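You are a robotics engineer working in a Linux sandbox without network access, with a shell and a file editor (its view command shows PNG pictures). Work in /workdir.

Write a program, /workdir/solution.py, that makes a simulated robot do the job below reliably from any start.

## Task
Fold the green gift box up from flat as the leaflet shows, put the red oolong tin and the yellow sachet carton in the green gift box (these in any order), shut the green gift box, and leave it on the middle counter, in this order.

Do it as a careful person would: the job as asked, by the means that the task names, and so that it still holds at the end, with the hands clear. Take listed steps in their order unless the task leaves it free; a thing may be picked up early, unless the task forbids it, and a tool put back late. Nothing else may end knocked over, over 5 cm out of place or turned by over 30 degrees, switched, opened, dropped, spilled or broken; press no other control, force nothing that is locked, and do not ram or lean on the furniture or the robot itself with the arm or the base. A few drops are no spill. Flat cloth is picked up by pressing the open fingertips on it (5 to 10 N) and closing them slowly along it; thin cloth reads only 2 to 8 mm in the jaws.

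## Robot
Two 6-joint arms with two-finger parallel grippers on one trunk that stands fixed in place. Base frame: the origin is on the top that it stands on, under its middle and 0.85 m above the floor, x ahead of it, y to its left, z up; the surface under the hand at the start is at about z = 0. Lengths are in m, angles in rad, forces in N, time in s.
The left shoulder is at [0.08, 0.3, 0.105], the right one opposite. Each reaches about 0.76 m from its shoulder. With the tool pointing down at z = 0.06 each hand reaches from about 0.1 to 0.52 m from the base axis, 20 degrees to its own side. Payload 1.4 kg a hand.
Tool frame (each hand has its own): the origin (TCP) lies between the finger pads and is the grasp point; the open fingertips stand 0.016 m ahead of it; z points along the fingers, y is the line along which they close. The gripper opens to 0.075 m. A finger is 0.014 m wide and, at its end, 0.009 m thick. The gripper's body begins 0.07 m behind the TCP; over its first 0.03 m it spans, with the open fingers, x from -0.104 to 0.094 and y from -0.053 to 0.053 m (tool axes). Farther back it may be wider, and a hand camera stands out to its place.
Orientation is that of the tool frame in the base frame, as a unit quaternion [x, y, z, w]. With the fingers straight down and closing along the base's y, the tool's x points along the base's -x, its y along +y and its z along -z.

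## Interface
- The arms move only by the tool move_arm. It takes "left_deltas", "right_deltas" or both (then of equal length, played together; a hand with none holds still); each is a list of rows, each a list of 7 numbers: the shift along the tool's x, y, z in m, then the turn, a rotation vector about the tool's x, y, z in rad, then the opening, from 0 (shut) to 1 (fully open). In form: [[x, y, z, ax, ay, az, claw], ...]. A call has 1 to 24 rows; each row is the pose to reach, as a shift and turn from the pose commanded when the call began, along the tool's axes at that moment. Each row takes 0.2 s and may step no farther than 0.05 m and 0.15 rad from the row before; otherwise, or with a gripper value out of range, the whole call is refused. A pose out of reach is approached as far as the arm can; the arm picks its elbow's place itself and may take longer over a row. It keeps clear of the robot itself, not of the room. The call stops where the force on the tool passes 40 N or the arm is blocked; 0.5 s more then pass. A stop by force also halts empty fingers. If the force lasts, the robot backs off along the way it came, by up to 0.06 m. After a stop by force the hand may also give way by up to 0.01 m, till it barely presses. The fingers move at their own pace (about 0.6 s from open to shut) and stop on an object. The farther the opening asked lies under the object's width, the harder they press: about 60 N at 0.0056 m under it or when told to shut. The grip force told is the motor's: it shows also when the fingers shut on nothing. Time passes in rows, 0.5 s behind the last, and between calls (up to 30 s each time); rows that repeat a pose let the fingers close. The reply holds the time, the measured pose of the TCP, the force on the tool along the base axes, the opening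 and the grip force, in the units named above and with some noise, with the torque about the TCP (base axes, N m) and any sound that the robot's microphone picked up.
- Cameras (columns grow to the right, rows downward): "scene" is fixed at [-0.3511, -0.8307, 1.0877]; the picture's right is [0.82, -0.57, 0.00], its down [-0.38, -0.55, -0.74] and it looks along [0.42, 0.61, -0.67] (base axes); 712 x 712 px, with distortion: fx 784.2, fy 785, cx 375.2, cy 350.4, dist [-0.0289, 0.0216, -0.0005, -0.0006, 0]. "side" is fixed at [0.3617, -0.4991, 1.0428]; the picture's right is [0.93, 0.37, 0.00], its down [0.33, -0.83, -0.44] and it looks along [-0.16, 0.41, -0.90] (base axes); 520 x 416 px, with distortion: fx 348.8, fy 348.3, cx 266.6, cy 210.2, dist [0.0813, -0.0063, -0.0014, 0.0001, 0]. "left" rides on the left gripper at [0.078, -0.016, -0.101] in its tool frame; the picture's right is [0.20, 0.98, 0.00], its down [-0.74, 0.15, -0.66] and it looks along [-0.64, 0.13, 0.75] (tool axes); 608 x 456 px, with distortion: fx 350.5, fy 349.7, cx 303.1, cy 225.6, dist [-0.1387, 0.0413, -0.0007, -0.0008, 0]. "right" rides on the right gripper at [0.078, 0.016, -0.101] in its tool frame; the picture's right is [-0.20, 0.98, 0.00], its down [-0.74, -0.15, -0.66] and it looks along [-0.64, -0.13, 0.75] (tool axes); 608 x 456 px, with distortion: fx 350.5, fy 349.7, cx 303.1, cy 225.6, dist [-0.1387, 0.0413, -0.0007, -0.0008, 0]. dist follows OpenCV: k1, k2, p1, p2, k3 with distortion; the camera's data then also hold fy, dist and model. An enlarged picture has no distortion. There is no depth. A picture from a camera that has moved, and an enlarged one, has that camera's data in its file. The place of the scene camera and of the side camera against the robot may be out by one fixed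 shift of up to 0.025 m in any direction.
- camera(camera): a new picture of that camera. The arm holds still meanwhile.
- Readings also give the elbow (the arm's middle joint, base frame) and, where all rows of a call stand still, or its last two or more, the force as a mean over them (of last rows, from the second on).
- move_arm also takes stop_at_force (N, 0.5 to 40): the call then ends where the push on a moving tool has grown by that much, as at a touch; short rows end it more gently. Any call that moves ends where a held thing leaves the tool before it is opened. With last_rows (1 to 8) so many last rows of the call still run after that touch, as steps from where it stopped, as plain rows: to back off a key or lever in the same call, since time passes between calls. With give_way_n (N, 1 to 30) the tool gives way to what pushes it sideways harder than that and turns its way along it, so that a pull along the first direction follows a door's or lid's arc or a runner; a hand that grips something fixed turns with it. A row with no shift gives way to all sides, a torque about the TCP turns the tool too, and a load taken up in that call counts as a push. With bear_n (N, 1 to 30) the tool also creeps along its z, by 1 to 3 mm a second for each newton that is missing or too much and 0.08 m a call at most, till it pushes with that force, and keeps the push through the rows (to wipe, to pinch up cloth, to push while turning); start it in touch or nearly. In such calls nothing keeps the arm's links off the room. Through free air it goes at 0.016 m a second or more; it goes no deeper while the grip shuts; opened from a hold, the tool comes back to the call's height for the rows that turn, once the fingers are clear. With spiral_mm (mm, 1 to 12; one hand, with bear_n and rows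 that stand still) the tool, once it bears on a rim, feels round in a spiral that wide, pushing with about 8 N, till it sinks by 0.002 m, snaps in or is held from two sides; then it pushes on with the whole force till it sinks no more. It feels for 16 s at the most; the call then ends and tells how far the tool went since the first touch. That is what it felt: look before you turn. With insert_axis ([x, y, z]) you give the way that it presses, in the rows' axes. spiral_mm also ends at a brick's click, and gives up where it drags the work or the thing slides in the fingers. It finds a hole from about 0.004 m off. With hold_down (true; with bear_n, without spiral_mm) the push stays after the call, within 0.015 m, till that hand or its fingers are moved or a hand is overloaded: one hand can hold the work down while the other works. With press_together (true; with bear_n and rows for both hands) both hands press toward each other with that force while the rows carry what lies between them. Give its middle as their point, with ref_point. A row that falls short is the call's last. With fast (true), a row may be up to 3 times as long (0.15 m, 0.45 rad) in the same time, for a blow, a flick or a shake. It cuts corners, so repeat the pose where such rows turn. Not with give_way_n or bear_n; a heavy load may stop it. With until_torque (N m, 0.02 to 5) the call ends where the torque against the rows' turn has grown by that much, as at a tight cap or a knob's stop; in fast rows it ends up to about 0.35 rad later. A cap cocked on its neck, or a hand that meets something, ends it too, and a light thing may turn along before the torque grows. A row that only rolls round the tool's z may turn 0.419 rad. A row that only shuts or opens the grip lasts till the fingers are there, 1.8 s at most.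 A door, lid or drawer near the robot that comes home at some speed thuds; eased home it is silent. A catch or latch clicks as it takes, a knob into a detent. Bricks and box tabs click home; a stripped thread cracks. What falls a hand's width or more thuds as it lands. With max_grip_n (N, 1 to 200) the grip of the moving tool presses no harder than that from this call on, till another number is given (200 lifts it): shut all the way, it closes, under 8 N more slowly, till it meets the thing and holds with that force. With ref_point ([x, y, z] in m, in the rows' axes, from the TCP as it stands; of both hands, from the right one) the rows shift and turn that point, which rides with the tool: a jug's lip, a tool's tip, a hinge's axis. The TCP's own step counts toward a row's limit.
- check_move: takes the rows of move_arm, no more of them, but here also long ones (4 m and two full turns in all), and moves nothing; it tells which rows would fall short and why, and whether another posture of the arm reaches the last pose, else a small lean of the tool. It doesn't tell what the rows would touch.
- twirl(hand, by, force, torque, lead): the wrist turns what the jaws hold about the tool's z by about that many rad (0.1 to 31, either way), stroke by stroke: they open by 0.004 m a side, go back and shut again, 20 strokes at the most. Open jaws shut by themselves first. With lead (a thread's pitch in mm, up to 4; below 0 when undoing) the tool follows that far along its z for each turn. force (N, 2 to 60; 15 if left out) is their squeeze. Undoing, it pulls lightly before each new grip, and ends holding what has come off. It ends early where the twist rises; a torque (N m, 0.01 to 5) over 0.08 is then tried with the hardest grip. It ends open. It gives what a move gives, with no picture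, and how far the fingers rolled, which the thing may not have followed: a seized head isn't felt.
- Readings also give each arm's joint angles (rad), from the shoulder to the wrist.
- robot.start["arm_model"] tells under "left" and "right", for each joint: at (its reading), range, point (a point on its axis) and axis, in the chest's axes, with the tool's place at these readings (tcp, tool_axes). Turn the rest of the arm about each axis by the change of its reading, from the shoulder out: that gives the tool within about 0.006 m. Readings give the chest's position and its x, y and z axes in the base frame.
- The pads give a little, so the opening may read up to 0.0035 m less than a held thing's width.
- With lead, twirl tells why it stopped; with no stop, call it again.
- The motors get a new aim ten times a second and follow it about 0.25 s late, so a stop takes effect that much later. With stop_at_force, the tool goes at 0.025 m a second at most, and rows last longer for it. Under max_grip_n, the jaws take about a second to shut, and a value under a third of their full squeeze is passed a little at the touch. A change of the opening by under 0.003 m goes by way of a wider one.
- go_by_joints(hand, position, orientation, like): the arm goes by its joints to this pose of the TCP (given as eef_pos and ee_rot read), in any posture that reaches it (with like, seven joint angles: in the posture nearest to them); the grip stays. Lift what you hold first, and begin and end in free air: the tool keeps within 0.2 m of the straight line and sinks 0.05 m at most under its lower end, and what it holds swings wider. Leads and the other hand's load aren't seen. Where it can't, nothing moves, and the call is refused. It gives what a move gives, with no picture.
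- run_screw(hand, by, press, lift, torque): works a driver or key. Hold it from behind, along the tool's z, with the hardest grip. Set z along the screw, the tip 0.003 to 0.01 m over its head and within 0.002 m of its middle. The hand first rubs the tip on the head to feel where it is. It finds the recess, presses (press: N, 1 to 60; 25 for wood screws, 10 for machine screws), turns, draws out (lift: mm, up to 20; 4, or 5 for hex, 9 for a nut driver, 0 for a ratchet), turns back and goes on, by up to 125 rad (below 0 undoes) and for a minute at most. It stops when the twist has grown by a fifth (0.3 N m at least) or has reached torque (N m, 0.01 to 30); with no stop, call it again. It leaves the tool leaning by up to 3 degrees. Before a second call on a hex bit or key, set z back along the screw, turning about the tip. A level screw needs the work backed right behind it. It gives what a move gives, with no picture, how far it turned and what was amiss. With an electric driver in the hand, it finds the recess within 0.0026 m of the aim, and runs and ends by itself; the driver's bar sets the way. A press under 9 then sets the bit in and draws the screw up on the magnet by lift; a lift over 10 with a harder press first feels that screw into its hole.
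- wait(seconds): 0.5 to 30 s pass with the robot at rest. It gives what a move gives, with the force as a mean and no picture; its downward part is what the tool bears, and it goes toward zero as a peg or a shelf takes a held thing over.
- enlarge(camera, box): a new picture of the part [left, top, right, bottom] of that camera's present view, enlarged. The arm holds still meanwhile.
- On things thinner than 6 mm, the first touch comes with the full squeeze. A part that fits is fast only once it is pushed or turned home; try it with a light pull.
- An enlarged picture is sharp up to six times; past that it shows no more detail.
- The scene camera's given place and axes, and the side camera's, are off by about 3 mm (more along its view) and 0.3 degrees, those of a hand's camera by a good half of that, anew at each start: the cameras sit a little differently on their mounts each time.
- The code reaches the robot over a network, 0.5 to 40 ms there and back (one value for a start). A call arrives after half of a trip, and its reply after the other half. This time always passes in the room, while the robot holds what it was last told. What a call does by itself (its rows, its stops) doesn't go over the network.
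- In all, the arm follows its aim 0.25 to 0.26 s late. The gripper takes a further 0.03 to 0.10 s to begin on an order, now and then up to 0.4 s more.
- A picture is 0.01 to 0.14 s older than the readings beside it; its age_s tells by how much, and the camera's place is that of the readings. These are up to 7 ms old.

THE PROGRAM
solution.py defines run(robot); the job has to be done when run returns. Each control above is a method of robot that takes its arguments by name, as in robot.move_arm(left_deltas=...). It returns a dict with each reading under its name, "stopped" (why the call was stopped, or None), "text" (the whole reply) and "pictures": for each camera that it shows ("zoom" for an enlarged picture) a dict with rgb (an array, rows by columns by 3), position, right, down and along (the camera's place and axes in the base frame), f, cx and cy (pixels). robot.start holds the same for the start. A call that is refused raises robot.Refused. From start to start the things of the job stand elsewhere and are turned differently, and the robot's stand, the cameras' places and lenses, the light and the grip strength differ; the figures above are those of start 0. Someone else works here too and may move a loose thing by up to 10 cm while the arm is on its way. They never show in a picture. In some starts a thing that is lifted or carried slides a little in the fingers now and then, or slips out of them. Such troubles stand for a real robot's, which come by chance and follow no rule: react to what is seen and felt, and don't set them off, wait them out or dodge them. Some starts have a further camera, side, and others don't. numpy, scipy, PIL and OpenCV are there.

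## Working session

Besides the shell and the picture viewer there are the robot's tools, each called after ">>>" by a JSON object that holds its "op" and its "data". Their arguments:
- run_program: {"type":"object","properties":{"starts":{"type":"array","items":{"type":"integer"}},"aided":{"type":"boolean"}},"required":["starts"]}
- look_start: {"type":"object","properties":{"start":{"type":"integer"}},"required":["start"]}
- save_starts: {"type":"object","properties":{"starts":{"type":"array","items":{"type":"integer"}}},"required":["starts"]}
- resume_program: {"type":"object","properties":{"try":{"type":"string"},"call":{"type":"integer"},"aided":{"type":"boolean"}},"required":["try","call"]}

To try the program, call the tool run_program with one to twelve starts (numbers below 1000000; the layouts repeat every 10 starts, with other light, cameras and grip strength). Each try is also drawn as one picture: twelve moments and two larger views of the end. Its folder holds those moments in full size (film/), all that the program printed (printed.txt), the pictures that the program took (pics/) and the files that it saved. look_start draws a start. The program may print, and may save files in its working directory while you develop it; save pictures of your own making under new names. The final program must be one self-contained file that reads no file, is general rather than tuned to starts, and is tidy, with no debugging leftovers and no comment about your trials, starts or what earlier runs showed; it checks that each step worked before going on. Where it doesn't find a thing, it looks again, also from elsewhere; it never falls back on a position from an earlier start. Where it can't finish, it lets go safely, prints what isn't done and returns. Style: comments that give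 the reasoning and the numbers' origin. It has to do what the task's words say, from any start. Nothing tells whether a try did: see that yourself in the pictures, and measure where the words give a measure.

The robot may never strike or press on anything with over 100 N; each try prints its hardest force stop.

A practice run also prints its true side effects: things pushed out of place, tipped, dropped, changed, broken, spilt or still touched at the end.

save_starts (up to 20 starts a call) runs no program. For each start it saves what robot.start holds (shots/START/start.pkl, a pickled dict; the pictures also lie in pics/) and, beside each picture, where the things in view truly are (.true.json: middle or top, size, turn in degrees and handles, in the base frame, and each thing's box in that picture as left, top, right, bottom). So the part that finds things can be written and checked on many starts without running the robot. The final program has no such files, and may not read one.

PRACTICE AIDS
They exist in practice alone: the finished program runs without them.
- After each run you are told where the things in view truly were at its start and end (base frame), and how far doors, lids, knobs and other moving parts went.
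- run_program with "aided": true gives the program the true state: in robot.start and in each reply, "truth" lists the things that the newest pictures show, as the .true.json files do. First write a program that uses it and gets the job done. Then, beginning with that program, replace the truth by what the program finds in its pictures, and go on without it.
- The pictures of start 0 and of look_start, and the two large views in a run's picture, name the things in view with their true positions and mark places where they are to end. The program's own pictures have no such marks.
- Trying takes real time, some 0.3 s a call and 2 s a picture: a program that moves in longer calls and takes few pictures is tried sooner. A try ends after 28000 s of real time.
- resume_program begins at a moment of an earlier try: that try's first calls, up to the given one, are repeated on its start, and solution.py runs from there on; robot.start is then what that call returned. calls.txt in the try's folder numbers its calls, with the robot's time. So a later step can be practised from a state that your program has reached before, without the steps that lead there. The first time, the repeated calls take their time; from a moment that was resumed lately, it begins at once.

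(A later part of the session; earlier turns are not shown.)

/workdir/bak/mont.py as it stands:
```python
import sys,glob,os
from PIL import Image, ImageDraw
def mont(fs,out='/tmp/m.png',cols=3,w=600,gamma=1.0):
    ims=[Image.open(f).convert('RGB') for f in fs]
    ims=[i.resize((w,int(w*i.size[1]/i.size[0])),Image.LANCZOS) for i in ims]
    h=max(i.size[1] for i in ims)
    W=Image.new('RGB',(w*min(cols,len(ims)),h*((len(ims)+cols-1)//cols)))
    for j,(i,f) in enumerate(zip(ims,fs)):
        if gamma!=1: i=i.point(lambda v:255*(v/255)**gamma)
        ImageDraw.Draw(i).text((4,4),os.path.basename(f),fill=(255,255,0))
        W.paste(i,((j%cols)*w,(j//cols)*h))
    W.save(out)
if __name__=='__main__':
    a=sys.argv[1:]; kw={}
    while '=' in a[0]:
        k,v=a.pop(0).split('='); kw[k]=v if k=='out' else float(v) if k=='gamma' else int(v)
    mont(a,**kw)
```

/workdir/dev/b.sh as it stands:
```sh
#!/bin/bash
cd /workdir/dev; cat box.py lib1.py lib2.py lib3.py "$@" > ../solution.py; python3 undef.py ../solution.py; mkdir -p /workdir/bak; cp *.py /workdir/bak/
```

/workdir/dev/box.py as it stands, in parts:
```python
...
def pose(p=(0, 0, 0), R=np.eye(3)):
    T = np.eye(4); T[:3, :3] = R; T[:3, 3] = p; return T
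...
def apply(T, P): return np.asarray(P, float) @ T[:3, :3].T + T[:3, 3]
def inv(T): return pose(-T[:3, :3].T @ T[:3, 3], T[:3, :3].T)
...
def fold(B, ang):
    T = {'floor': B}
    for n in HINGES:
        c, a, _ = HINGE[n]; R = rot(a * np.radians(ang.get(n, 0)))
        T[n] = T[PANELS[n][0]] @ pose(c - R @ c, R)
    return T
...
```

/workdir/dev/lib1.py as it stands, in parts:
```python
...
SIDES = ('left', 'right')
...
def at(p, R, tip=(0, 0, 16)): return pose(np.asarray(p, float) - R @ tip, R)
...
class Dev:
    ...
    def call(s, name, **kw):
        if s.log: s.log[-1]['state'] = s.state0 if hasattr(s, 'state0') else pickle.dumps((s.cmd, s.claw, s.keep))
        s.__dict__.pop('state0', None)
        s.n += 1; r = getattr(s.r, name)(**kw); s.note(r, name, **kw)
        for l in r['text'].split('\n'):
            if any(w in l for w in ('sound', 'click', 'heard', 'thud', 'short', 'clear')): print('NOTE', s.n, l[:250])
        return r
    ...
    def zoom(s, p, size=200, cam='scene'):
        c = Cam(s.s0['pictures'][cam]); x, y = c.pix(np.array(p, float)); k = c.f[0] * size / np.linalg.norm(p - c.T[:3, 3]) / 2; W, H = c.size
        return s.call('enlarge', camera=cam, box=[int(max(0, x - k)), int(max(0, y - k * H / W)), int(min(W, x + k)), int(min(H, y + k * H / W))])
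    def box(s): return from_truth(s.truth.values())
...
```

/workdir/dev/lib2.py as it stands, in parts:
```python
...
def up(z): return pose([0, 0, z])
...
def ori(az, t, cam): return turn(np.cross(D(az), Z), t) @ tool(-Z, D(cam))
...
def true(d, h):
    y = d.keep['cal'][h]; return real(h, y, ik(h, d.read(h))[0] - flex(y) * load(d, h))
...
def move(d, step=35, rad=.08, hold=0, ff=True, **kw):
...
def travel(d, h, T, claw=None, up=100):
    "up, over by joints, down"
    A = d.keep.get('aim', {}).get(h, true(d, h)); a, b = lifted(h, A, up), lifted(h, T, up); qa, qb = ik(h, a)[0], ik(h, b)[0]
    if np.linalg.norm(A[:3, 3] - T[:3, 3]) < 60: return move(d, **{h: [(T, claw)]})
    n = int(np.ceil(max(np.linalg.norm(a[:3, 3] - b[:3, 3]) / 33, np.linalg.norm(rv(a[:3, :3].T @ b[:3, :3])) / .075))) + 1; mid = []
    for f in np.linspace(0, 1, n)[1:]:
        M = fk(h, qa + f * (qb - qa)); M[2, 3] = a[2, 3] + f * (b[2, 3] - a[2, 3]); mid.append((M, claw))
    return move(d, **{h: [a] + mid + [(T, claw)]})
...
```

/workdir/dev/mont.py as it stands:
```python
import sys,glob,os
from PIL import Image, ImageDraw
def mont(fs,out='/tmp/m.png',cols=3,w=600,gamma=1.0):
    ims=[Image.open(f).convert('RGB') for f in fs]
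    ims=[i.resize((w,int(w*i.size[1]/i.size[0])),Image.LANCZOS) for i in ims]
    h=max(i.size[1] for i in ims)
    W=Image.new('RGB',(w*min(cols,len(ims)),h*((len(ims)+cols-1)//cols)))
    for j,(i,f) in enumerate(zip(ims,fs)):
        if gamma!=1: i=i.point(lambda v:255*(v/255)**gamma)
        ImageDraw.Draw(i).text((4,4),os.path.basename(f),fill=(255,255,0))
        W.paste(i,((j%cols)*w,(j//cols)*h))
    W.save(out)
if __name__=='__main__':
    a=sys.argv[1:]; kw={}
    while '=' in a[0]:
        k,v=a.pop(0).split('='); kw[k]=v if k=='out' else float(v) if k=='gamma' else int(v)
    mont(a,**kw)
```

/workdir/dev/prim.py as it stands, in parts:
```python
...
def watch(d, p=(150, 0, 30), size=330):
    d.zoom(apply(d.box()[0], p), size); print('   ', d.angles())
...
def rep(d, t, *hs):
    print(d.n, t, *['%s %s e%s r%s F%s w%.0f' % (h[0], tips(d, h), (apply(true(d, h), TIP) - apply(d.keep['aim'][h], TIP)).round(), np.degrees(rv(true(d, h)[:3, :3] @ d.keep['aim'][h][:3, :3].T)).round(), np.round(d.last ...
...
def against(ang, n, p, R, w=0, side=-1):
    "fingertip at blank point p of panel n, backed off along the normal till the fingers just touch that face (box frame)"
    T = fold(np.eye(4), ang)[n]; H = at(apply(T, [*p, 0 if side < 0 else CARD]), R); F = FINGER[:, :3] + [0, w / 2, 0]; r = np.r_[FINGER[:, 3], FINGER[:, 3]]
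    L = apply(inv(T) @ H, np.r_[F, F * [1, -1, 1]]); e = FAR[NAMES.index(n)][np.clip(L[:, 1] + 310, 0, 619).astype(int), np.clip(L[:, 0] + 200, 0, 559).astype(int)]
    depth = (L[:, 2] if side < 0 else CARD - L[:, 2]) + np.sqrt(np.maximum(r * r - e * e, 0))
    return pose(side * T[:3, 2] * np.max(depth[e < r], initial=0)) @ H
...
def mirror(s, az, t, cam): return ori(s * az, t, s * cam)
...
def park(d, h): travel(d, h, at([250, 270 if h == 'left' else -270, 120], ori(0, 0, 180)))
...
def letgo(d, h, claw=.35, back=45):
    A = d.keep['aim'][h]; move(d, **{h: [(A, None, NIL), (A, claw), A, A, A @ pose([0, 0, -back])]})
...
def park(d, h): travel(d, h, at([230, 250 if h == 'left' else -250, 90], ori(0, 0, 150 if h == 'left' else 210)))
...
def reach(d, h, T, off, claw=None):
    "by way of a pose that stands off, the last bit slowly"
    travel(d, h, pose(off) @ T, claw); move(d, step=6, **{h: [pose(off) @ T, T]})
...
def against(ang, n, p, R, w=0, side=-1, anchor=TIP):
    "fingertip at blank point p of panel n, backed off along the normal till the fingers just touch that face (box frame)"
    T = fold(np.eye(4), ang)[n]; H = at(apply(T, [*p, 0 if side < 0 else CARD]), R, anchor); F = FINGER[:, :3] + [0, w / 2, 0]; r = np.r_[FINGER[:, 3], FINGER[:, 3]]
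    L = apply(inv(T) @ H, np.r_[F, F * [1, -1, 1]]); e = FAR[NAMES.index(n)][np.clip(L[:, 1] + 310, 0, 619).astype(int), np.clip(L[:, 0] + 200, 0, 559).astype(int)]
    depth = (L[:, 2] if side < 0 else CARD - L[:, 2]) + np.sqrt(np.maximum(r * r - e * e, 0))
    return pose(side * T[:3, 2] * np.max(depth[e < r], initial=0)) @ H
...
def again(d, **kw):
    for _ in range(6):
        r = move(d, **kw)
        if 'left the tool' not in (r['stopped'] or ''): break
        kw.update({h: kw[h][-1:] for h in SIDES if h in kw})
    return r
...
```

```bash
cd /workdir/dev; sed -n '120,122p;329,519p' prim.py
```

```text
def letgo(d, h, claw=.35, back=45):
    A = d.keep['aim'][h]; move(d, **{h: [(A, None, NIL), (A, claw), A, A, A @ pose([0, 0, -back])]})
def earpoint(n, r=40, z=11): return (1 if n[0] == 'b' else -1) * (51.4 + z), (1 if n[-1] == 'L' else -1) * (80 + r)
def lift1(d, s, path, Ns, along=-20):
    "friction lift of a side flap's end through (outer, top) angles"
    k = 'LR'[s < 0]; h = SIDES[s < 0]; B, a = d.box(); O = s * B[:3, 1]; R = tool(lean(-s * Y, -3), -X); dz = 0
    def P(x, o=0, z=0):
        p = apply(fold(np.eye(4), {'outer' + k: x[0], 'top' + k: x[1]})['inner' + k], [along, s * 209.5, 0])
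        return up(dz + z) @ B @ at(p + [0, s * o, 0], R, [0, -8 * s * np.sign(R[1, 1]), 16])
    travel(d, h, P((0, 0), 8, 18), 0); B = seen(d, h); dz = touches(d, {h: P((0, 0), 5, .4)})[h] + .4
    move(d, step=3, **{h: [(P((0, 0), 5), None, NIL), P((0, 0)), (P((0, 0)), None, -Ns[0] * O)]}); rep(d, 'pre', h)
    move(d, step=1, **{h: [P((0, 0), 0, 2)]}); d.zoom(apply(B, [0, s * 140, 20]), 260)
    for x, N in zip(path, Ns):
        move(d, step=3, **{h: [(P(x), None, -N * O)]}); rep(d, x, h)
    d.call('wait', seconds=4); x = np.array(path[-1])
    move(d, step=8, **{h: [(P(x * .75), None, -O), (P(x * .5, 2), None, NIL), P(x * .4, 10), P(x * .4, 12, 30)]}); d.call('wait', seconds=1); rep(d, 'rest', h)
def backfold(d, to, top=156):
    h = 'right'; B, a = d.box(); G = earpinch('bearR', 42)
    def P(th, B=B): return fold(B, dict(back=th))['back'] @ G
    t0 = a['back']; travel(d, h, P(t0) @ pose([0, 0, -45]), .4); move(d, step=10, right=[P(t0)]); move(d, hold=4, right=[(P(t0), 0)])
    move(d, step=10, hold=1, right=[(P(t, mix(B, to, np.clip((t - t0) / 45, 0, 1))), None, -3 * Z) for t in np.linspace(t0, 137, 9)[1:]]); watch(d, (0, 0, 50), 380); rep(d, 'pinchfold', h)
    B, a = d.box(); R = ori(270, 15, 200)
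    def L(th): return B @ against({**a, 'back': th}, 'back', (51.4 + 50, 45), R)
    print(tell('left', L(a['back']), 0, scene(d), ('back',), 25)[1])
    reach(d, 'left', L(a['back'] - 4), [8, 0, 20], 0); move(d, step=3, left=[(L(a['back']), None, -3 * Z)]); rep(d, 'on', 'left')
    A = d.keep['aim'][h]; again(d, step=12, right=[(A, .2, NIL), (A, .2), A @ pose([0, 0, -45])]); rep(d, 'off', h)
    for th in (145, 151, top): move(d, step=3, hold=1, left=[(L(th), None, -6 * Z)]); d.look('left'); rep(d, th, 'left')
    d.call('wait', seconds=6); rep(d, 'held', 'left')
    move(d, step=10, left=[(L(140), None, NIL), L(125), pose([5, 5, 0]) @ L(110), pose([15, 30, 0]) @ L(100), pose([20, 90, 15]) @ L(100)]); d.call('wait', seconds=2); watch(d, (0, 0, 50), 380)
def wallhold(d, h, to=None, force=10, t=38):
    s = 1 if h == 'left' else -1; B, a = d.box(); G = B @ wallgrip(s, a, 48, t, a['front'])
    travel(d, h, G @ pose([0, 0, -35]), .35); move(d, step=12, **{h: [G]}); move(d, hold=4, **{h: [(G, 0)]})
    G = (B if to is None else to) @ wallgrip(s, a, 48, t, 89); again(d, step=12, rad=.04, hold=1, **{h: [(G, None, -2 * Z), (G, None, -force * Z)]}); d.look(h); rep(d, 'wall', h); watch(d, (0, 0, 50), 380)
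def ear(d, n, top=135, wait=5):
    s = 1 if n[-1] == 'L' else -1; h = SIDES[s < 0]; B, a = d.box(); K = np.array(EARS[n[0]])
    def P(th): return B @ against({**a, n: th, 'back': 87, 'front': 88}, n, earpoint(n), mirror(s, *[np.interp(th, [0, 45, 90, 120, 150], k) for k in K.T]))
    def F(th): return 1.5 * fold(B, {**a, n: th})[n][:3, 2]
    reach(d, h, pose(-6 * F(a[n]) + 3 * Z) @ P(a[n]), [0, 10 * s, 18], 0)
    for x, y in ((a[n], 60), (60, top)):
        move(d, step=10, **{h: [(P(t), None, F(t)) for t in np.linspace(x, y, 7)]}); d.look(h); rep(d, n + str(y), h)
    d.call('wait', seconds=wait)
    move(d, step=12, **{h: [(P(t), None, NIL) for t in np.linspace(top, 78, 6)] + [pose([0, 40 * s, 30]) @ P(78)]}); watch(d, (0, 0, 50), 380)
def raiseside(d, s, TH=90):
    k = 'LR'[s < 0]; h = SIDES[s < 0]; n = 'inner' + k; B, a = d.box(); O = s * B[:3, 1]; t0 = total(a, n)
    def end(th): return apply(fold(np.eye(4), {'top' + k: th}) [n], [-22, s * 209.5, 0])
    drop = np.clip(end(t0)[2] - 2.5, 0, 13)
    def P(th, o=0, z=0, F=0):
        p = end(th) + [0, s * o, z - drop]; w = np.clip(abs(p[1]) - 132, 18, 75)
        return B @ jaw(s, p, 3, w, np.interp(th, [35, 88], [0, 20])), w / 75, -F * O
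    T, c, _ = P(t0, 7); reach(d, h, T, [0, 0, 22], c); move(d, step=3, **{h: [P(t0), P(t0, F=4)]}); rep(d, 'pre', h)
    move(d, step=5, **{h: [P(t, F=np.interp(t, [25, 60, 88], [4, 2.5, 1])) for t in np.linspace(t0, 88, 9)[1:]]}); d.look(h); rep(d, 'p2', h)
    def U(th): return B @ held(s, th, 38, 8 * th / TH, 20, u=-8)
    move(d, step=6, **{h: [(U(0), .2, NIL)]}); again(d, hold=3, **{h: [(U(0), 0)]}); rep(d, 'pinch', h)
    again(d, step=7, hold=2, **{h: [(U(t), None, 1.5 * B[:3, :3] @ turn(X, s * t) @ Z) for t in np.linspace(0, TH, 9)[1:]]}); d.look(h); rep(d, 'up', h)
    d.call('wait', seconds=5)
    again(d, step=8, **{h: [(U(t), None, NIL) for t in (80, 68, 55)]}); G = U(55)
    move(d, step=8, **{h: [(G, .1), (pose([0, 0, 8]) @ G, .6), (pose([0, 5 * s, 45]) @ G, .7)]}); d.look(h); rep(d, 'rest', h); watch(d, (0, 80 * s, 50), 250)
def roll5(d, s, free=None):
    k = 'LR'[s < 0]; h = SIDES[s < 0]; n = 'inner' + k; B, a = d.box()
    def V(*x, F=1.5): T, c, m = over(s, *x); return B @ T, c, F * B[:3, :3] @ m
    def W(*x, F=0): T, c = straddle(s, *x); return B @ T, c, -s * F * B[:3, 1]
    x0 = (a['outer' + k], a['top' + k], a[n], 26, 36, 20, -5, 44); T, c, _ = V(*x0); reach(d, h, pose([0, 7 * s, 0]) @ T, [0, 12 * s, 8], c); rep(d, 'under', h)
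    move(d, step=7, **{h: [V(*x0), V(70, 45, 5, 26, 36, 30, 0, 44), V(90, 55, 8, 26, 36, 38, 6, 44)]}); d.look(h); rep(d, 'over', h)
    move(d, step=6, **{h: [V(90, 75, 10, 26, 34, 40, 8, 42, F=2.5), V(90, 92, 12, 26, 30, 40, 8, 40, F=3)]}); d.look(h); rep(d, 'over', h)
    if free: free()
    for x in ((20, 36, 22), (8, 30, 30), (0, 22, 34), (0, 14, 36), (0, 9, 38), (0, 3, 38)):
        r = again(d, step=6, hold=3, **{h: [W(90, *x)]}); d.look(h); rep(d, 'roll g%.0f' % d.last[h + '_finger_force'], h)
    G = W(90, 0, 9, 38)[0]
    again(d, hold=5, **{h: [(G, .3)]}); rep(d, 'loose', h); again(d, hold=5, **{h: [(G, .8)]}); rep(d, 'open', h)
    move(d, hold=1, **{h: [(up(60) @ G, .8)]}); d.call('wait', seconds=3); d.look(h); rep(d, 'away', h); watch(d, (0, 0, 50), 380)
def flaphold(d, s):
    h = SIDES[s > 0]; B = d.box()[0]; hold(d, h, apply(B, [-10, s * 101, 3]), B[:3, :3] @ mirror(s, 45, 36, 195), force=22)
def straddle(s, th, tilt, w, depth, u=8, fwd=40):
    c, ax, out = HINGE['outer' + 'LR'[s < 0]]
    return jaw(s, apply(about(c, ax, th), [u, s * (83.3 + 61 - depth), 0]), tilt, w, fwd), w / 75
def upback(d, s, th=93):
    h = SIDES[s < 0]; B, a = d.box(); n = 'wing' + 'LR'[s < 0]
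    def P(t): return B @ against({**a, 'back': t}, n, (150, s * 88), mirror(s, 262, 42, 175))
    reach(d, h, pose([8, 0, 0]) @ P(a['back']), [10, 25 * s, 15], 0); move(d, step=5, hold=3, **{h: [P(a['back']), P(th)]}); watch(d, (0, 0, 50), 380); rep(d, 'pushed', h)
    move(d, step=8, **{h: [P(78), pose([8, 50 * s, 30]) @ P(78)]}); watch(d, (0, 0, 50), 380)
def sidehold(d, s, to=None, force=8):
    "pinch the finished side wall"
    h = SIDES[s < 0]; B, a = d.box(); G = at([-5, s * 79.5, 40], ori(0, 25, 180))
    reach(d, h, B @ G, [-10, 0, 45], .5); move(d, hold=4, **{h: [(B @ G, 0)]}); rep(d, 'shut', h)
    G = (B if to is None else to) @ G; again(d, step=12, rad=.04, hold=1, **{h: [(G, None, -2 * Z), (G, None, -force * Z)]}); watch(d, (0, 0, 50), 380); rep(d, 'side', h)
def side2(d, s):
    o = SIDES[s > 0]
    sidehold(d, -s, flat_pose(242, -35 * s, 0), 2); letgo(d, o, .6, 60); flaphold(d, s)
    lift1(d, s, [(0, t) for t in (12, 24, 36, 50)], [7, 5, 5, 4]); leave(d, o, (-8, -8 * s, 15))
    sidehold(d, -s); k = 'LR'[s < 0]; ear(d, 'bear' + k); ear(d, 'fear' + k); raiseside(d, s); print('BEFORE ROLL', {n: round(v) for n, v in d.box()[1].items()}); roll5(d, s)
def put(d, h, name, level, t=20):
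    s = 1 if h == 'left' else -1; I = d.truth[name]; p = np.array(I['centre']) * 1e3; home = np.degrees(np.arctan2(*(FOOT[h] - p)[1::-1]))
    cam = min((I['yaw'], I['yaw'] + 180), key=lambda c: abs((c - home + 180) % 360 - 180))
    G = at([*p[:2], 4], ori(cam + 180, t, cam)); reach(d, h, G, [0, 0, 40], 1); move(d, hold=5, max_grip_n=20, **{h: [(G, 0)]}); rep(d, 'grip', h)
    move(d, hold=3, **{h: [up(80) @ G]}); rep(d, 'up', h)
    B = d.box()[0]; G = B @ at([-4, 5 * s, 3 + 17 * level + 6], turn(Y, -6) @ mirror(s, 270, t, 90))
    U = pose([-12, 0, 75]) @ G; print(tell(h, G, 55, scene(d), (), 25)[1], '|', tell(h, U, 55, scene(d), (), 25)[1])
    travel(d, h, U); move(d, step=8, hold=1, **{h: [U, G]}); rep(d, 'in', h); move(d, hold=4, max_grip_n=200, **{h: [(G, .88)]}); move(d, step=12, **{h: [U]}); d.look(h)
    print(np.round(apply(inv(d.box()[0]), np.array(d.truth[name]['centre']) * 1e3)), d.truth[name]['yaw'], d.angles())
def wing(d, s, wmin=9):
    h = SIDES[s < 0]; n = 'wing' + 'LR'[s < 0]; B, a = d.box(); R = mirror(s, 270, 68, 90); sg = np.sign(R[0, 1])
    def P(th, r=30, F=1.5):
        A = {**a, n: th}; T = fold(np.eye(4), A); u = apply(T[n], [150, s * (72.3 + r), 0])[0]; back = apply(T['lid'], [150, 0, 0])[0]
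        w = np.clip(back + 7 - u, 0, 60) if th > 10 else 0
        return B @ against(A, n, (150, s * (72.3 + r)), R, w, anchor=[0, -sg * (w / 2 + 4), 16]), w / 75, F * B[:3, :3] @ T[n][:3, 2]
    T, c, _ = P(a[n]); print(tell(h, T, 0, scene(d), (n,), 25)[1], '|', tell(h, P(125)[0], 40, scene(d, None, {**a, n: 125}), (n,), 25)[1])
    reach(d, h, pose([6, 0, 0]) @ T, [5, 45 * s, 15], 0)
    for ths in ((a[n], 15, 30, 45), (60, 75, 90), (105, 120, 135)):
        move(d, step=7, **{h: [P(t) for t in ths]}); d.zoom(apply(B, [30, 60 * s, 100]), 260); rep(d, n, h)
    mid = apply(fold(np.eye(4), d.box()[1])['lid'], [150, s * 46, 3])
    for w in (22, wmin):
        again(d, step=5, hold=3, **{h: [(B @ at(mid - [w / 2 - 3, 0, 0], R), w / 75, NIL)]}); d.zoom(apply(B, [30, 60 * s, 100]), 260); rep(d, 'squeeze', h)
    d.call('wait', seconds=4); G = B @ at(mid - [18, 0, 0], R)
    again(d, hold=2, **{h: [(G, .7)]}); move(d, step=8, **{h: [G @ pose([0, 0, -70])]}); d.call('wait', seconds=1); watch(d, (0, 0, 80), 380)
def roll5(d, s, free=None):
    k = 'LR'[s < 0]; h = SIDES[s < 0]; n = 'inner' + k; B, a = d.box()
    def V(*x, F=1.5): T, c, m = over(s, *x); return B @ T, c, F * B[:3, :3] @ m
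    def W(tilt, w, depth, F=0): T, c = straddle(s, 90, tilt, w, depth, -4, 33); return B @ T, c, -F * Z
    def show(t): d.look(h); print(d.n, t, tips(d, h), np.round(d.last[h + '_wrist_force']), 'w%.1f g%.0f' % (d.width(h), d.last[h + '_finger_force']), [round(d.box()[1][m + k]) for m in ('outer', 'top', 'inner')], d.angles())
    x0 = (a['outer' + k], a['top' + k], a[n], 26, 36, 20, -5, 44); T, c, _ = V(*x0); reach(d, h, pose([0, 7 * s, 0]) @ T, [0, 12 * s, 8], c)
    move(d, step=7, **{h: [V(*x0), V(70, 45, 5, 26, 36, 30, 0, 44), V(90, 55, 8, 26, 36, 35, 3, 44), V(90, 75, 10, 26, 34, 36, 3, 42, F=2.5), V(90, 92, 12, 26, 30, 36, 2, 40, F=3)]}); show('over')
    again(d, step=6, hold=1, **{h: [W(20, 36, 22), W(8, 30, 30), W(0, 22, 34)]}); show('astride')
    again(d, step=6, hold=5, **{h: [(W(0, 12, 34)[0], 0)]}); show('squeeze'); G = true(d, h); d.keep['aim'][h] = G
    again(d, hold=1, **{h: [(G, 0, -18 * Z)]})
    again(d, step=1, hold=2, **{h: [(up(-1) @ G, 7 / 75), (up(-3) @ G, 8 / 75), (up(-5) @ G, 9 / 75)]}); show('seat'); G = W(0, 9.7, 38)[0]
    again(d, hold=3, **{h: [(G, .3, NIL), (G, .8)]}); move(d, hold=1, **{h: [(up(60) @ G, .8)]}); d.call('wait', seconds=1); show('away'); watch(d, (0, 0, 50), 380)
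def rollB(d, s):
    k = 'LR'[s < 0]; h = SIDES[s < 0]; B, a = d.box()
    def W(tilt, w, depth, F=0): T, c = straddle(s, 90, tilt, w, depth, -4, 33); return B @ T, c, -F * Z
    def show(t): d.look(h); print(d.n, t, tips(d, h), np.round(d.last[h + '_wrist_force']), 'w%.1f g%.0f' % (d.width(h), d.last[h + '_finger_force']), [round(d.box()[1][m + k]) for m in ('outer', 'top', 'inner')], d.angles())
    again(d, step=6, hold=1, **{h: [W(20, 36, 22), W(8, 30, 30), W(0, 22, 34)]}); show('astride')
    again(d, step=6, hold=5, **{h: [(W(0, 12, 34)[0], 0)]}); show('squeeze'); G = true(d, h); d.keep['aim'][h] = G
    again(d, hold=1, **{h: [(G, 0, -18 * Z)]})
    again(d, step=1, hold=2, **{h: [(up(-1) @ G, 7 / 75), (up(-3) @ G, 8 / 75), (up(-5) @ G, 9 / 75)]}); show('seat'); G = W(0, 9.7, 38)[0]
    again(d, hold=3, **{h: [(G, .3, NIL), (G, .8)]}); move(d, hold=1, **{h: [(up(60) @ G, .8)]}); d.call('wait', seconds=1); show('away'); watch(d, (0, 0, 50), 380)
def put(d, h, name, t=12):
    s = 1 if h == 'left' else -1; I = d.truth[name]; p = np.array(I['centre']) * 1e3; home = np.degrees(np.arctan2(*(FOOT[h] - p)[1::-1]))
    cam = min((I['yaw'], I['yaw'] + 180), key=lambda c: abs((c - home + 180) % 360 - 180))
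    G = at([*p[:2], 6], ori(cam + 180, t, cam)); reach(d, h, G, [0, 0, 40], 1); move(d, hold=5, max_grip_n=20, **{h: [(G, 0)]}); rep(d, 'grip', h)
    move(d, hold=3, **{h: [up(80) @ G]}); rep(d, 'up', h)
    B = d.box()[0]; G = B @ at([7, -4 * s, 34], turn(Y, -14) @ mirror(s, 270, t, 90))
    U = pose([-22, 0, 55]) @ G; V = pose([-60, 0, 10]) @ U; print(tell(h, G, 55, scene(d), (), 25)[1], '|', tell(h, U, 55, scene(d), (), 25)[1])
    travel(d, h, V); move(d, step=8, hold=1, **{h: [V, U, G]}); rep(d, 'in', h); move(d, hold=4, max_grip_n=200, **{h: [(G, (d.width(h) + 7) / 75)]}); move(d, step=12, **{h: [U, V]}); d.look(h)
    print(np.round(apply(inv(d.box()[0]), np.array(d.truth[name]['centre']) * 1e3)), d.truth[name]['yaw'], d.angles())
def fronthold(d, h, to=None, force=8):
    s = 1 if h == 'left' else -1; B, a = d.box(); G = B @ wallgrip(s, a, 34, 38, a['front'])
    reach(d, h, G, B[:3, :3] @ [0, 20 * s, 35], .35); move(d, hold=4, **{h: [(G, 0)]})
    G = (B if to is None else to) @ wallgrip(s, a, 34, 38, 89); again(d, step=12, rad=.04, hold=1, **{h: [(G, None, -2 * Z), (G, None, -force * Z)]}); d.look(h); rep(d, 'wall', h)
def wing(d, s, wmin=9, keep=False):
    h = SIDES[s < 0]; n = 'wing' + 'LR'[s < 0]; B, a = d.box(); R = mirror(s, 270, 68, 90); sg = np.sign(R[0, 1])
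    def P(th, back, lid, r, F):
        A = {**a, n: th, 'back': back, 'lid': lid}; T = fold(np.eye(4), A); u = apply(T[n], [148, s * (72.3 + r), 0])[0]
        w = np.clip(72 - u, 0, 62) if th > 30 else 0
        return B @ against(A, n, (148, s * (72.3 + r)), R, w, anchor=[0, -sg * (w / 2 + 4), 16]), w / 75, F * B[:3, :3] @ T[n][:3, 2]
    T, c, _ = P(a[n], a['back'], a['lid'], 30, 0)
    reach(d, h, pose([6, 0, 0]) @ T, [5, 45 * s, 15], 0)
    for ks in ([(a[n], a['back'], a['lid'], 30, 0), (12, 90, 6, 32, 3), (28, 90, 10, 34, 4.5)], [(50, 90, 8, 36, 3.5), (70, 90, 4, 34, 2.5)], [(90, 89, 0, 32, 2), (112, 87, -3, 31, 2), (132, 86, -5, 30, 3)]):
        move(d, step=7, **{h: [P(*k) for k in ks]}); d.zoom(apply(B, [30, 60 * s, 100]), 260); rep(d, n, h)
    if d.box()[1][n] < 85: return
    mid = apply(fold(np.eye(4), {'back': 87})['lid'], [150, s * 46, 3])
    for w in (22, wmin):
        again(d, step=5, hold=3, **{h: [(B @ at(mid - [w / 2 - 3, 0, 0], R), w / 75, NIL)]}); d.zoom(apply(B, [30, 60 * s, 100]), 260); rep(d, 'squeeze', h)
    if keep: return
    d.call('wait', seconds=4); G = B @ at(mid - [18, 0, 0], R)
    again(d, hold=2, **{h: [(G, .7)]}); move(d, step=8, **{h: [G @ pose([0, 0, -70])]}); d.call('wait', seconds=1); watch(d, (0, 0, 80), 380)
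def tuckway(d, h, B, ks, r=32, tag='tuck'):
    s = 1 if h == 'left' else -1; a = d.box()[1]
    def P(lid, th, N, T):
        A = {**a, 'back': 89, 'lid': lid, 'tuck': th}; M = fold(np.eye(4), A)['tuck']; R = mirror(s, -12, np.interp(lid + th, [90, 175], [48, 58]), 168)
        return B @ against(A, 'tuck', (212.1 + r, 0), R), 0, B[:3, :3] @ (N * M[:3, 2] + T * M[:3, 0])
    if ks[0][2] == 0: reach(d, h, up(5) @ P(*ks[0])[0], [-10, 0, 20], 0)
    for k in ks:
        move(d, step=6, **{h: [P(*k)]}); d.zoom(apply(B, [0, 0, 90]), 330); rep(d, '%s %d %d' % (tag, *k[:2]), h)
def shut(d, s=-1):
    h = SIDES[s < 0]; o = SIDES[s > 0]; B, a = d.box(); c = np.array([51.4, 0, 62.6])
    def show(t, k): d.zoom(apply(B, [0, 0, 70]), 330); rep(d, t, k)
    again(d, hold=3, **{h: [(d.keep['aim'][h], 0)]}); show('firm', h); B, a = d.box(); G = inv(fold(B, a)['lid']) @ true(d, h)
    letgo(d, o); park(d, o)
    def H(lid, F=3): return fold(B, {'back': 89.5, 'lid': lid})['lid'] @ G, 0, -F * Z
    for ls in ((8, 16, 24), (32, 40, 46)): again(d, step=6, **{h: [H(l) for l in ls]}); show('lid', h)
    R = mirror(-s, -40, 55, 100)
    def P(lid, th, N, r=30):
        A = {**a, 'back': 89.5, 'lid': lid, 'tuck': th}; M = fold(np.eye(4), A)['tuck']
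        return B @ against(A, 'tuck', (212.1 + r, -10 * s), R), 0, B[:3, :3] @ (N * M[:3, 2])
    t0 = d.box()[1]['tuck']; reach(d, o, up(5) @ P(46, t0, 0)[0], [0, 0, 20], 0)
    for ts in ((t0, 60, 75), (90, 103, 115)): move(d, step=6, **{o: [P(46, t, 2) for t in ts]}); show('tuck', o)
    for ls in ((51, 56), (61, 66)): again(d, step=5, **{o: [P(l, 115, 2) for l in ls], h: [H(l) for l in ls]}); show('both', o)
    T = P(66, 100, 0)[0]; move(d, step=6, **{o: [(T, 0, NIL), pose(B[:3, :3] @ [-12, 0, 10]) @ T]}); show('off', o)
    def L(lid, F=0): return B @ against({**a, 'back': 89.5, 'lid': lid}, 'lid', (195, -20 * s), R), 0, -F * Z
    move(d, step=8, **{o: [pose(B[:3, :3] @ [-12, 0, 50]) @ T, up(12) @ L(66)[0], L(66)]}); show('on', o)
    A = d.keep['aim'][h]; again(d, hold=3, **{h: [(A, 12 / 75, NIL)]}); again(d, step=8, **{h: [A @ pose([0, 0, -60])]}); show('free', h)
    for ls in ((72, 78), (84, 90)): move(d, step=4, hold=2, **{o: [L(l, 4) for l in ls]}); show('down', o)
    move(d, hold=2, **{o: [L(90, 12)]}); d.call('wait', seconds=3); show('pressed', o)
    move(d, step=5, **{o: [L(88), L(70), up(30) @ L(70)[0]]}); d.call('wait', seconds=8); show('left', o); park(d, o); park(d, h); d.call('wait', seconds=20); show('end', o)
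```

```bash
cd /workdir
cat runs/079*/printed.txt | cut -c1-190 | tail -42; ls runs/079*/pics | tail -30 | tr '\n' ' '; cat dev/last.sh
```

```text
358 wingL l [38.8 99.9 95.9] e[-5. -2.  0.] r[-1.  1. -1.] F[7. 3. 2.] w0 [237. -19.   3.] 2 t1 | back=91 bearL=90 bearR=89 fearL=89 fearR=89 front=88 innerL=95 innerR=86 lid=5 outerL=90 out
360 wingL l [48.7 83.7 95.9] e[-7. -2. -0.] r[-0.  1. -1.] F[5. 3. 0.] w54 [237. -20.   3.] 2 t2 | front=90 lid=2 wingL=71
362 wingL l [ 44.8  79.7 104.5] e[5. 2. 0.] r[ 0. -2.  1.] F[ 4. -1.  0.] w34 [240. -23.   2.] 0 t0 | lid=-1 wingL=86
364 squeeze l [ 44.6  49.  100. ] e[-2. -1. -0.] r[-0.  1. -0.] F[-2.  6.  2.] w22 [240. -23.   2.] -1 t0 | back=88 wingL=147
366 squeeze l [ 50.6  50.1 100.7] e[-3.  1.  1.] r[-0.  1. -1.] F[-1.  1.  3.] w6 [240. -23.   2.] 0 t0 | wingL=172
    [240. -23.   2.] 0 t0 | tuck=39 wingL=98
379 wall l [-57.2  29.2  38.1] e[ 1.  0. -1.] r[-0.  0.  1.] F[ 0. -2.  3.] w2 [254. 103.   2.] -24 t0 | 
    [254. 103.   2.] -24 t0 | 
384 wingR r [  41.5 -100.5   93. ] e[-6.  2. -2.] r[-1.  1.  1.] F[ 6. -1.  1.] w0 [247. 103.   2.] -26 t1 | wingR=29
386 wingR r [ 54.6 -83.7  94.6] e[-4.  3. -1.] r[-0.  1.  1.] F[-2. -6. -2.] w54 [246. 105.   2.] -25 t0 | wingR=79
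388 wingR r [ 51.7 -75.5 101.3] e[ 3. -3. -3.] r[-1. -1. -1.] F[ 3.  1. -1.] w33 [247. 105.   2.] -25 t0 | lid=-2 wingR=99
390 squeeze r [ 51.2 -49.3 100.7] e[-0. -0.  1.] r[-0. -0.  0.] F[-4. -8.  0.] w22 [250. 107.   2.] -23 t0 | innerR=88 lid=1 tuck=41 wingR=150
STOP 391 stopped in row 4 (right hand): the held thing left the tool; the commanded pose is now the measured one
393 squeeze r [ 59.4 -49.   99.9] e[ 1. -0. -0.] r[0. 0. 0.] F[-2. -2.  2.] w9 [250. 107.   2.] -23 t0 | back=84 tuck=46 wingR=172
395 firm r [ 54.1 -49.1 100.5] e[-4.  1.  0.] r[0. 0. 2.] F[ 1. -1.  0.] w5 [250. 107.   2.] -23 t0 | lid=5 tuck=40
399 lid r [ 33.5 -49.7  96.7] e[-0.  0.  1.] r[ 2.  2. -1.] F[-2. -2.  9.] w5 [255. 109.   2.] -29 t0 | back=91 lid=18 topR=92 tuck=32
401 lid r [ 19.8 -54.   89.9] e[ 1. -0.  4.] r[ 2.  1. -2.] F[-0. -2.  7.] w5 [264. 109.   5.] -33 t3 | lid=42 tuck=-25
406 tuck l [-51.4   4.3 126. ] e[ 4. -0.  4.] r[-0. -2. -0.] F[-1.  2.  6.] w0 [257. 106.   2.] -29 t0 | lid=48 tuck=52
408 tuck l [-46.7   4.7 112.8] e[ 6. -1.  6.] r[-1. -2.  0.] F[-6.  4.  7.] w0 [265. 100.   2.] -32 t0 | tuck=78
410 both l [-54.5   4.2  96.9] e[ 7. -2.  6.] r[-0. -2.  0.] F[-1.  2.  7.] w0 [266.  98.   2.] -32 t0 | lid=57 tuck=75
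412 both l [-58.6   3.1  84.9] e[ 8. -4. 11.] r[-1. -3.  0.] F[1. 5. 7.] w0 [267.  96.   2.] -33 t0 | innerR=85 lid=64 topR=95
414 off l [-84.   -3.5  91. ] e[ 0. -2.  4.] r[-1. -1. -0.] F[ 3. -1. -2.] w0 [267.  97.   3.] -33 t1 | tuck=48
416 on l [-40.5  16.1 109.3] e[ 1. -0.  3.] r[-1. -1.  0.] F[-1.  0.  6.] w0 [267.  97.   2.] -33 t0 | tuck=33
419 free r [  6.9 -82.3  80.6] e[ 0. -0. -3.] r[-1.  0. -0.] F[ 1.  3. -3.] w12 [256.  77.   2.] -43 t0 | lid=61 wingR=104
421 down l [-63.6  27.5  81.6] e[-5.  4. -8.] r[1. 1. 0.] F[4. 1. 3.] w0 [256.  76.   2.] -43 t0 | lid=76
423 down l [-69.3  26.6  60. ] e[ -6.   5. -12.] r[2. 2. 0.] F[3. 2. 3.] w0 [256.  76.   2.] -43 t0 | lid=85
426 pressed l [-97.9  25.4  32. ] e[-27.  24. -40.] r[ 7. 10.  1.] F[-1.  0.  2.] w0 [257.  76.   2.] -43 t0 | lid=86 tuck=39
429 left l [-94.5  20.9 130. ] e[-4.  1. -1.] r[ 0.  1. -1.] F[ 0.  1. -0.] w0 [277.  48.   2.] -51 t0 | lid=52 tuck=33
435 end l [-189.6   50.8   91.4] e[-3.  3.  1.] r[1. 1. 0.] F[0. 0. 0.] w0 [284.  65.   2.] -58 t0 | lid=41
462_zoom.json 462_zoom.png 466_zoom.json 466_zoom.png 468_zoom.json 468_zoom.png 474_zoom.json 474_zoom.png 476_zoom.json 476_zoom.png 478_zoom.json 478_zoom.png 480_zoom.json 480_zoom.png 482_zoom.json 482_zoom.png 484_zoom.json 484_zoom.png 487_zoom.json 487_zoom.png 489_zoom.json 489_zoom.png 491_zoom.json 491_zoom.png 494_zoom.json 494_zoom.png 497_zoom.json 497_zoom.png 504_zoom.json 504_zoom.png #!/bin/bash
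# usage: last.sh [mont args]  -> montage of the last run's pictures
rm -f /tmp/m.png; cd /workdir; d=$(ls -d runs/* | tail -1); date +%H:%M; python3 dev/mont.py gamma=0.6 "$@" $(ls $d/pics/*.png | grep -v /000_)
```

```bash
cd /workdir; cat dev/mont.py | head -20; d=$(ls -d runs/079*); python3 dev/mont.py gamma=0.6 $d/pics/{468,474,476,478,480,482}_zoom.png
```

```text
import sys,glob,os
from PIL import Image, ImageDraw
def mont(fs,out='/tmp/m.png',cols=3,w=600,gamma=1.0):
    ims=[Image.open(f).convert('RGB') for f in fs]
    ims=[i.resize((w,int(w*i.size[1]/i.size[0])),Image.LANCZOS) for i in ims]
    h=max(i.size[1] for i in ims)
    W=Image.new('RGB',(w*min(cols,len(ims)),h*((len(ims)+cols-1)//cols)))
    for j,(i,f) in enumerate(zip(ims,fs)):
        if gamma!=1: i=i.point(lambda v:255*(v/255)**gamma)
        ImageDraw.Draw(i).text((4,4),os.path.basename(f),fill=(255,255,0))
        W.paste(i,((j%cols)*w,(j//cols)*h))
    W.save(out)
if __name__=='__main__':
    a=sys.argv[1:]; kw={}
    while '=' in a[0]:
        k,v=a.pop(0).split('='); kw[k]=v if k=='out' else float(v) if k=='gamma' else int(v)
    mont(a,**kw)
```

View /tmp/m.png

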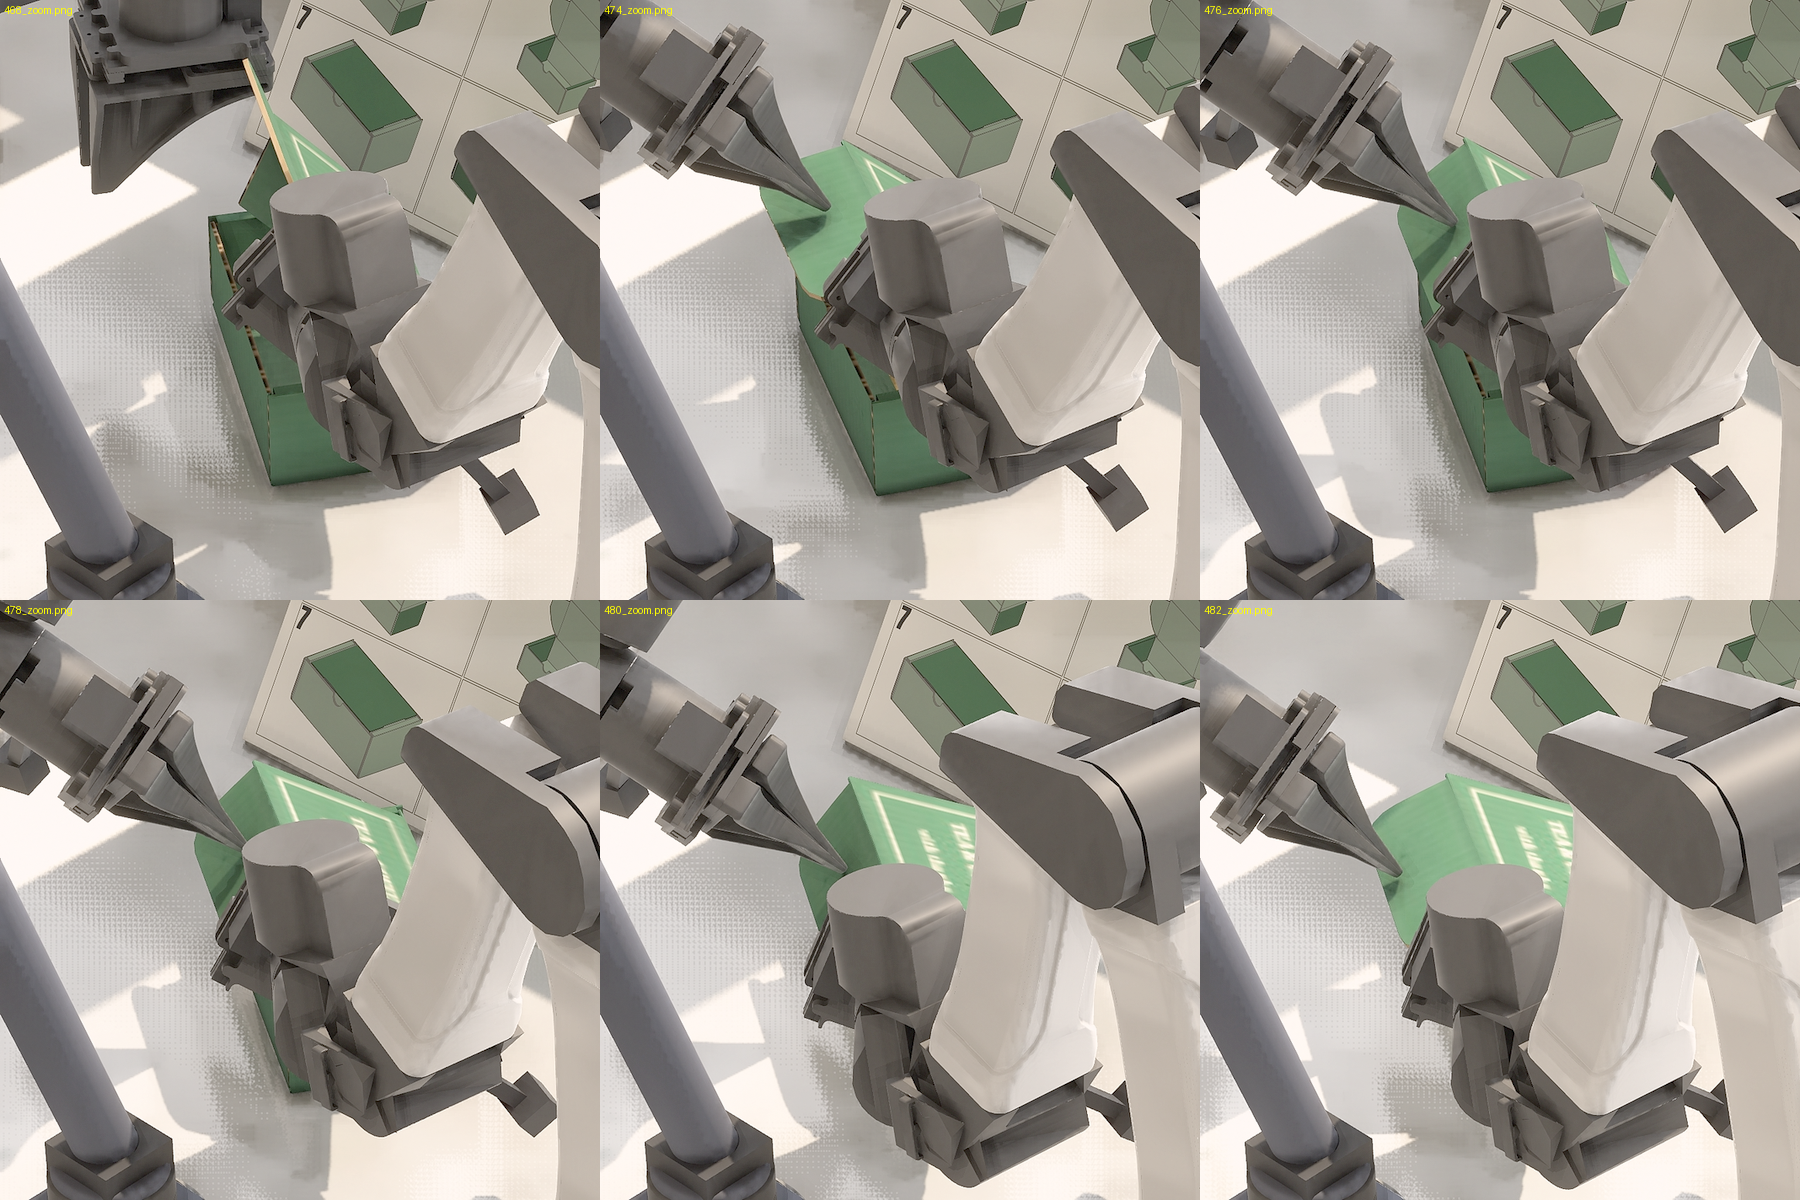

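```bash
cd /workdir/dev; cat >> prim.py <<'E'
def shut(d, s=-1):
    h = SIDES[s < 0]; o = SIDES[s > 0]; B, a = d.box()
    def show(t, *k): d.zoom(apply(B, [0, 0, 70]), 330); rep(d, t, *k)
    G = inv(fold(B, a)['lid']) @ true(d, h)
    letgo(d, o); travel(d, o, at([200, -330 * s, 90], ori(0, 0, 180 + 30 * s)))
    def H(lid, F=3, f=0): return fold(B, {'back': 89.5, 'lid': lid})['lid'] @ G, 0, -F * Z - f * B[:3, 0]
    for ls in ((8, 16, 24), (32, 40, 48)): again(d, step=6, **{h: [H(l) for l in ls]}); show('lid', h)
    R = mirror(-s, -40, 55, 100)
    def P(lid, th, N, r=38):
        C, a = d.box(); A = {**a, 'lid': lid, 'tuck': th}; M = fold(np.eye(4), A)['tuck']
        return C @ against(A, 'tuck', (212.1 + r, -5 * s), R), 0, C[:3, :3] @ (N * M[:3, 2])
    a = d.box()[1]; t0 = a['tuck']; reach(d, o, up(5) @ P(a['lid'], t0, 0)[0], [0, 0, 20], 0)
    for ts in ((t0, 60, 75), (90, 100), (110, 118)): l = d.box()[1]['lid']; move(d, step=6, **{o: [P(l, t, 3) for t in ts], h: [H(48, f=2.5)] * len(ts)}); show('tuck', o)
    for l in (55, 61, 67): again(d, step=5, **{o: [P(l, 116, 3, min(38, 38 - (l - 55) * 1.2))], h: [H(l, f=2.5)]}); show('both', o, h)
    T = d.keep['aim'][o]; move(d, step=6, **{o: [(T, 0, NIL), pose(B[:3, :3] @ [-25, 0, 10]) @ T], h: [H(67)] * 2}); show('off', o)
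    A = true(d, h); again(d, hold=3, **{h: [(A, 20 / 75, NIL)]}); show('open', h); again(d, step=8, **{h: [A @ pose([0, 0, -60])]}); show('free', h)
    park(d, h); show('alone', h); press(d, o)
def press(d, o):
    B, a = d.box()
    def show(t, *k): d.zoom(apply(B, [0, 0, 70]), 330); rep(d, t, *k)
    def L(lid, F=0): return B @ against({**a, 'lid': lid}, 'lid', (190, 0), ori(-60, 15, 150)), 0, -F * Z
    reach(d, o, up(5) @ L(a['lid'])[0], [0, 0, 20], 0)
    for ls in ((72, 78), (84, 90)): move(d, step=4, hold=2, **{o: [L(l, 3) for l in ls]}); show('down', o)
    move(d, hold=2, **{o: [L(90, 10)]}); d.call('wait', seconds=3); show('pressed', o)
    move(d, step=5, **{o: [L(88), up(40) @ L(88)[0]]}); show('left', o); park(d, o); d.call('wait', seconds=20); show('end', o); print({n: round(v) for n, v in d.box()[1].items()})
E
cat > e43.py <<'E'
FROM = ('079_start9', 395)
def job(d):
    watch(d, (0, 0, 80), 380); shut(d)
E
./b.sh prim.py e43.py; sed -n 390,397p ../runs/079*/calls.txt | cut -c1-150
```

```text
built
390 837.5 s enlarge
391 838.7 s move_arm
392 840.8 s move_arm
393 840.8 s enlarge
394 842.2 s move_arm
395 842.2 s enlarge
396 844.2 s move_arm
397 850.6 s move_arm
```

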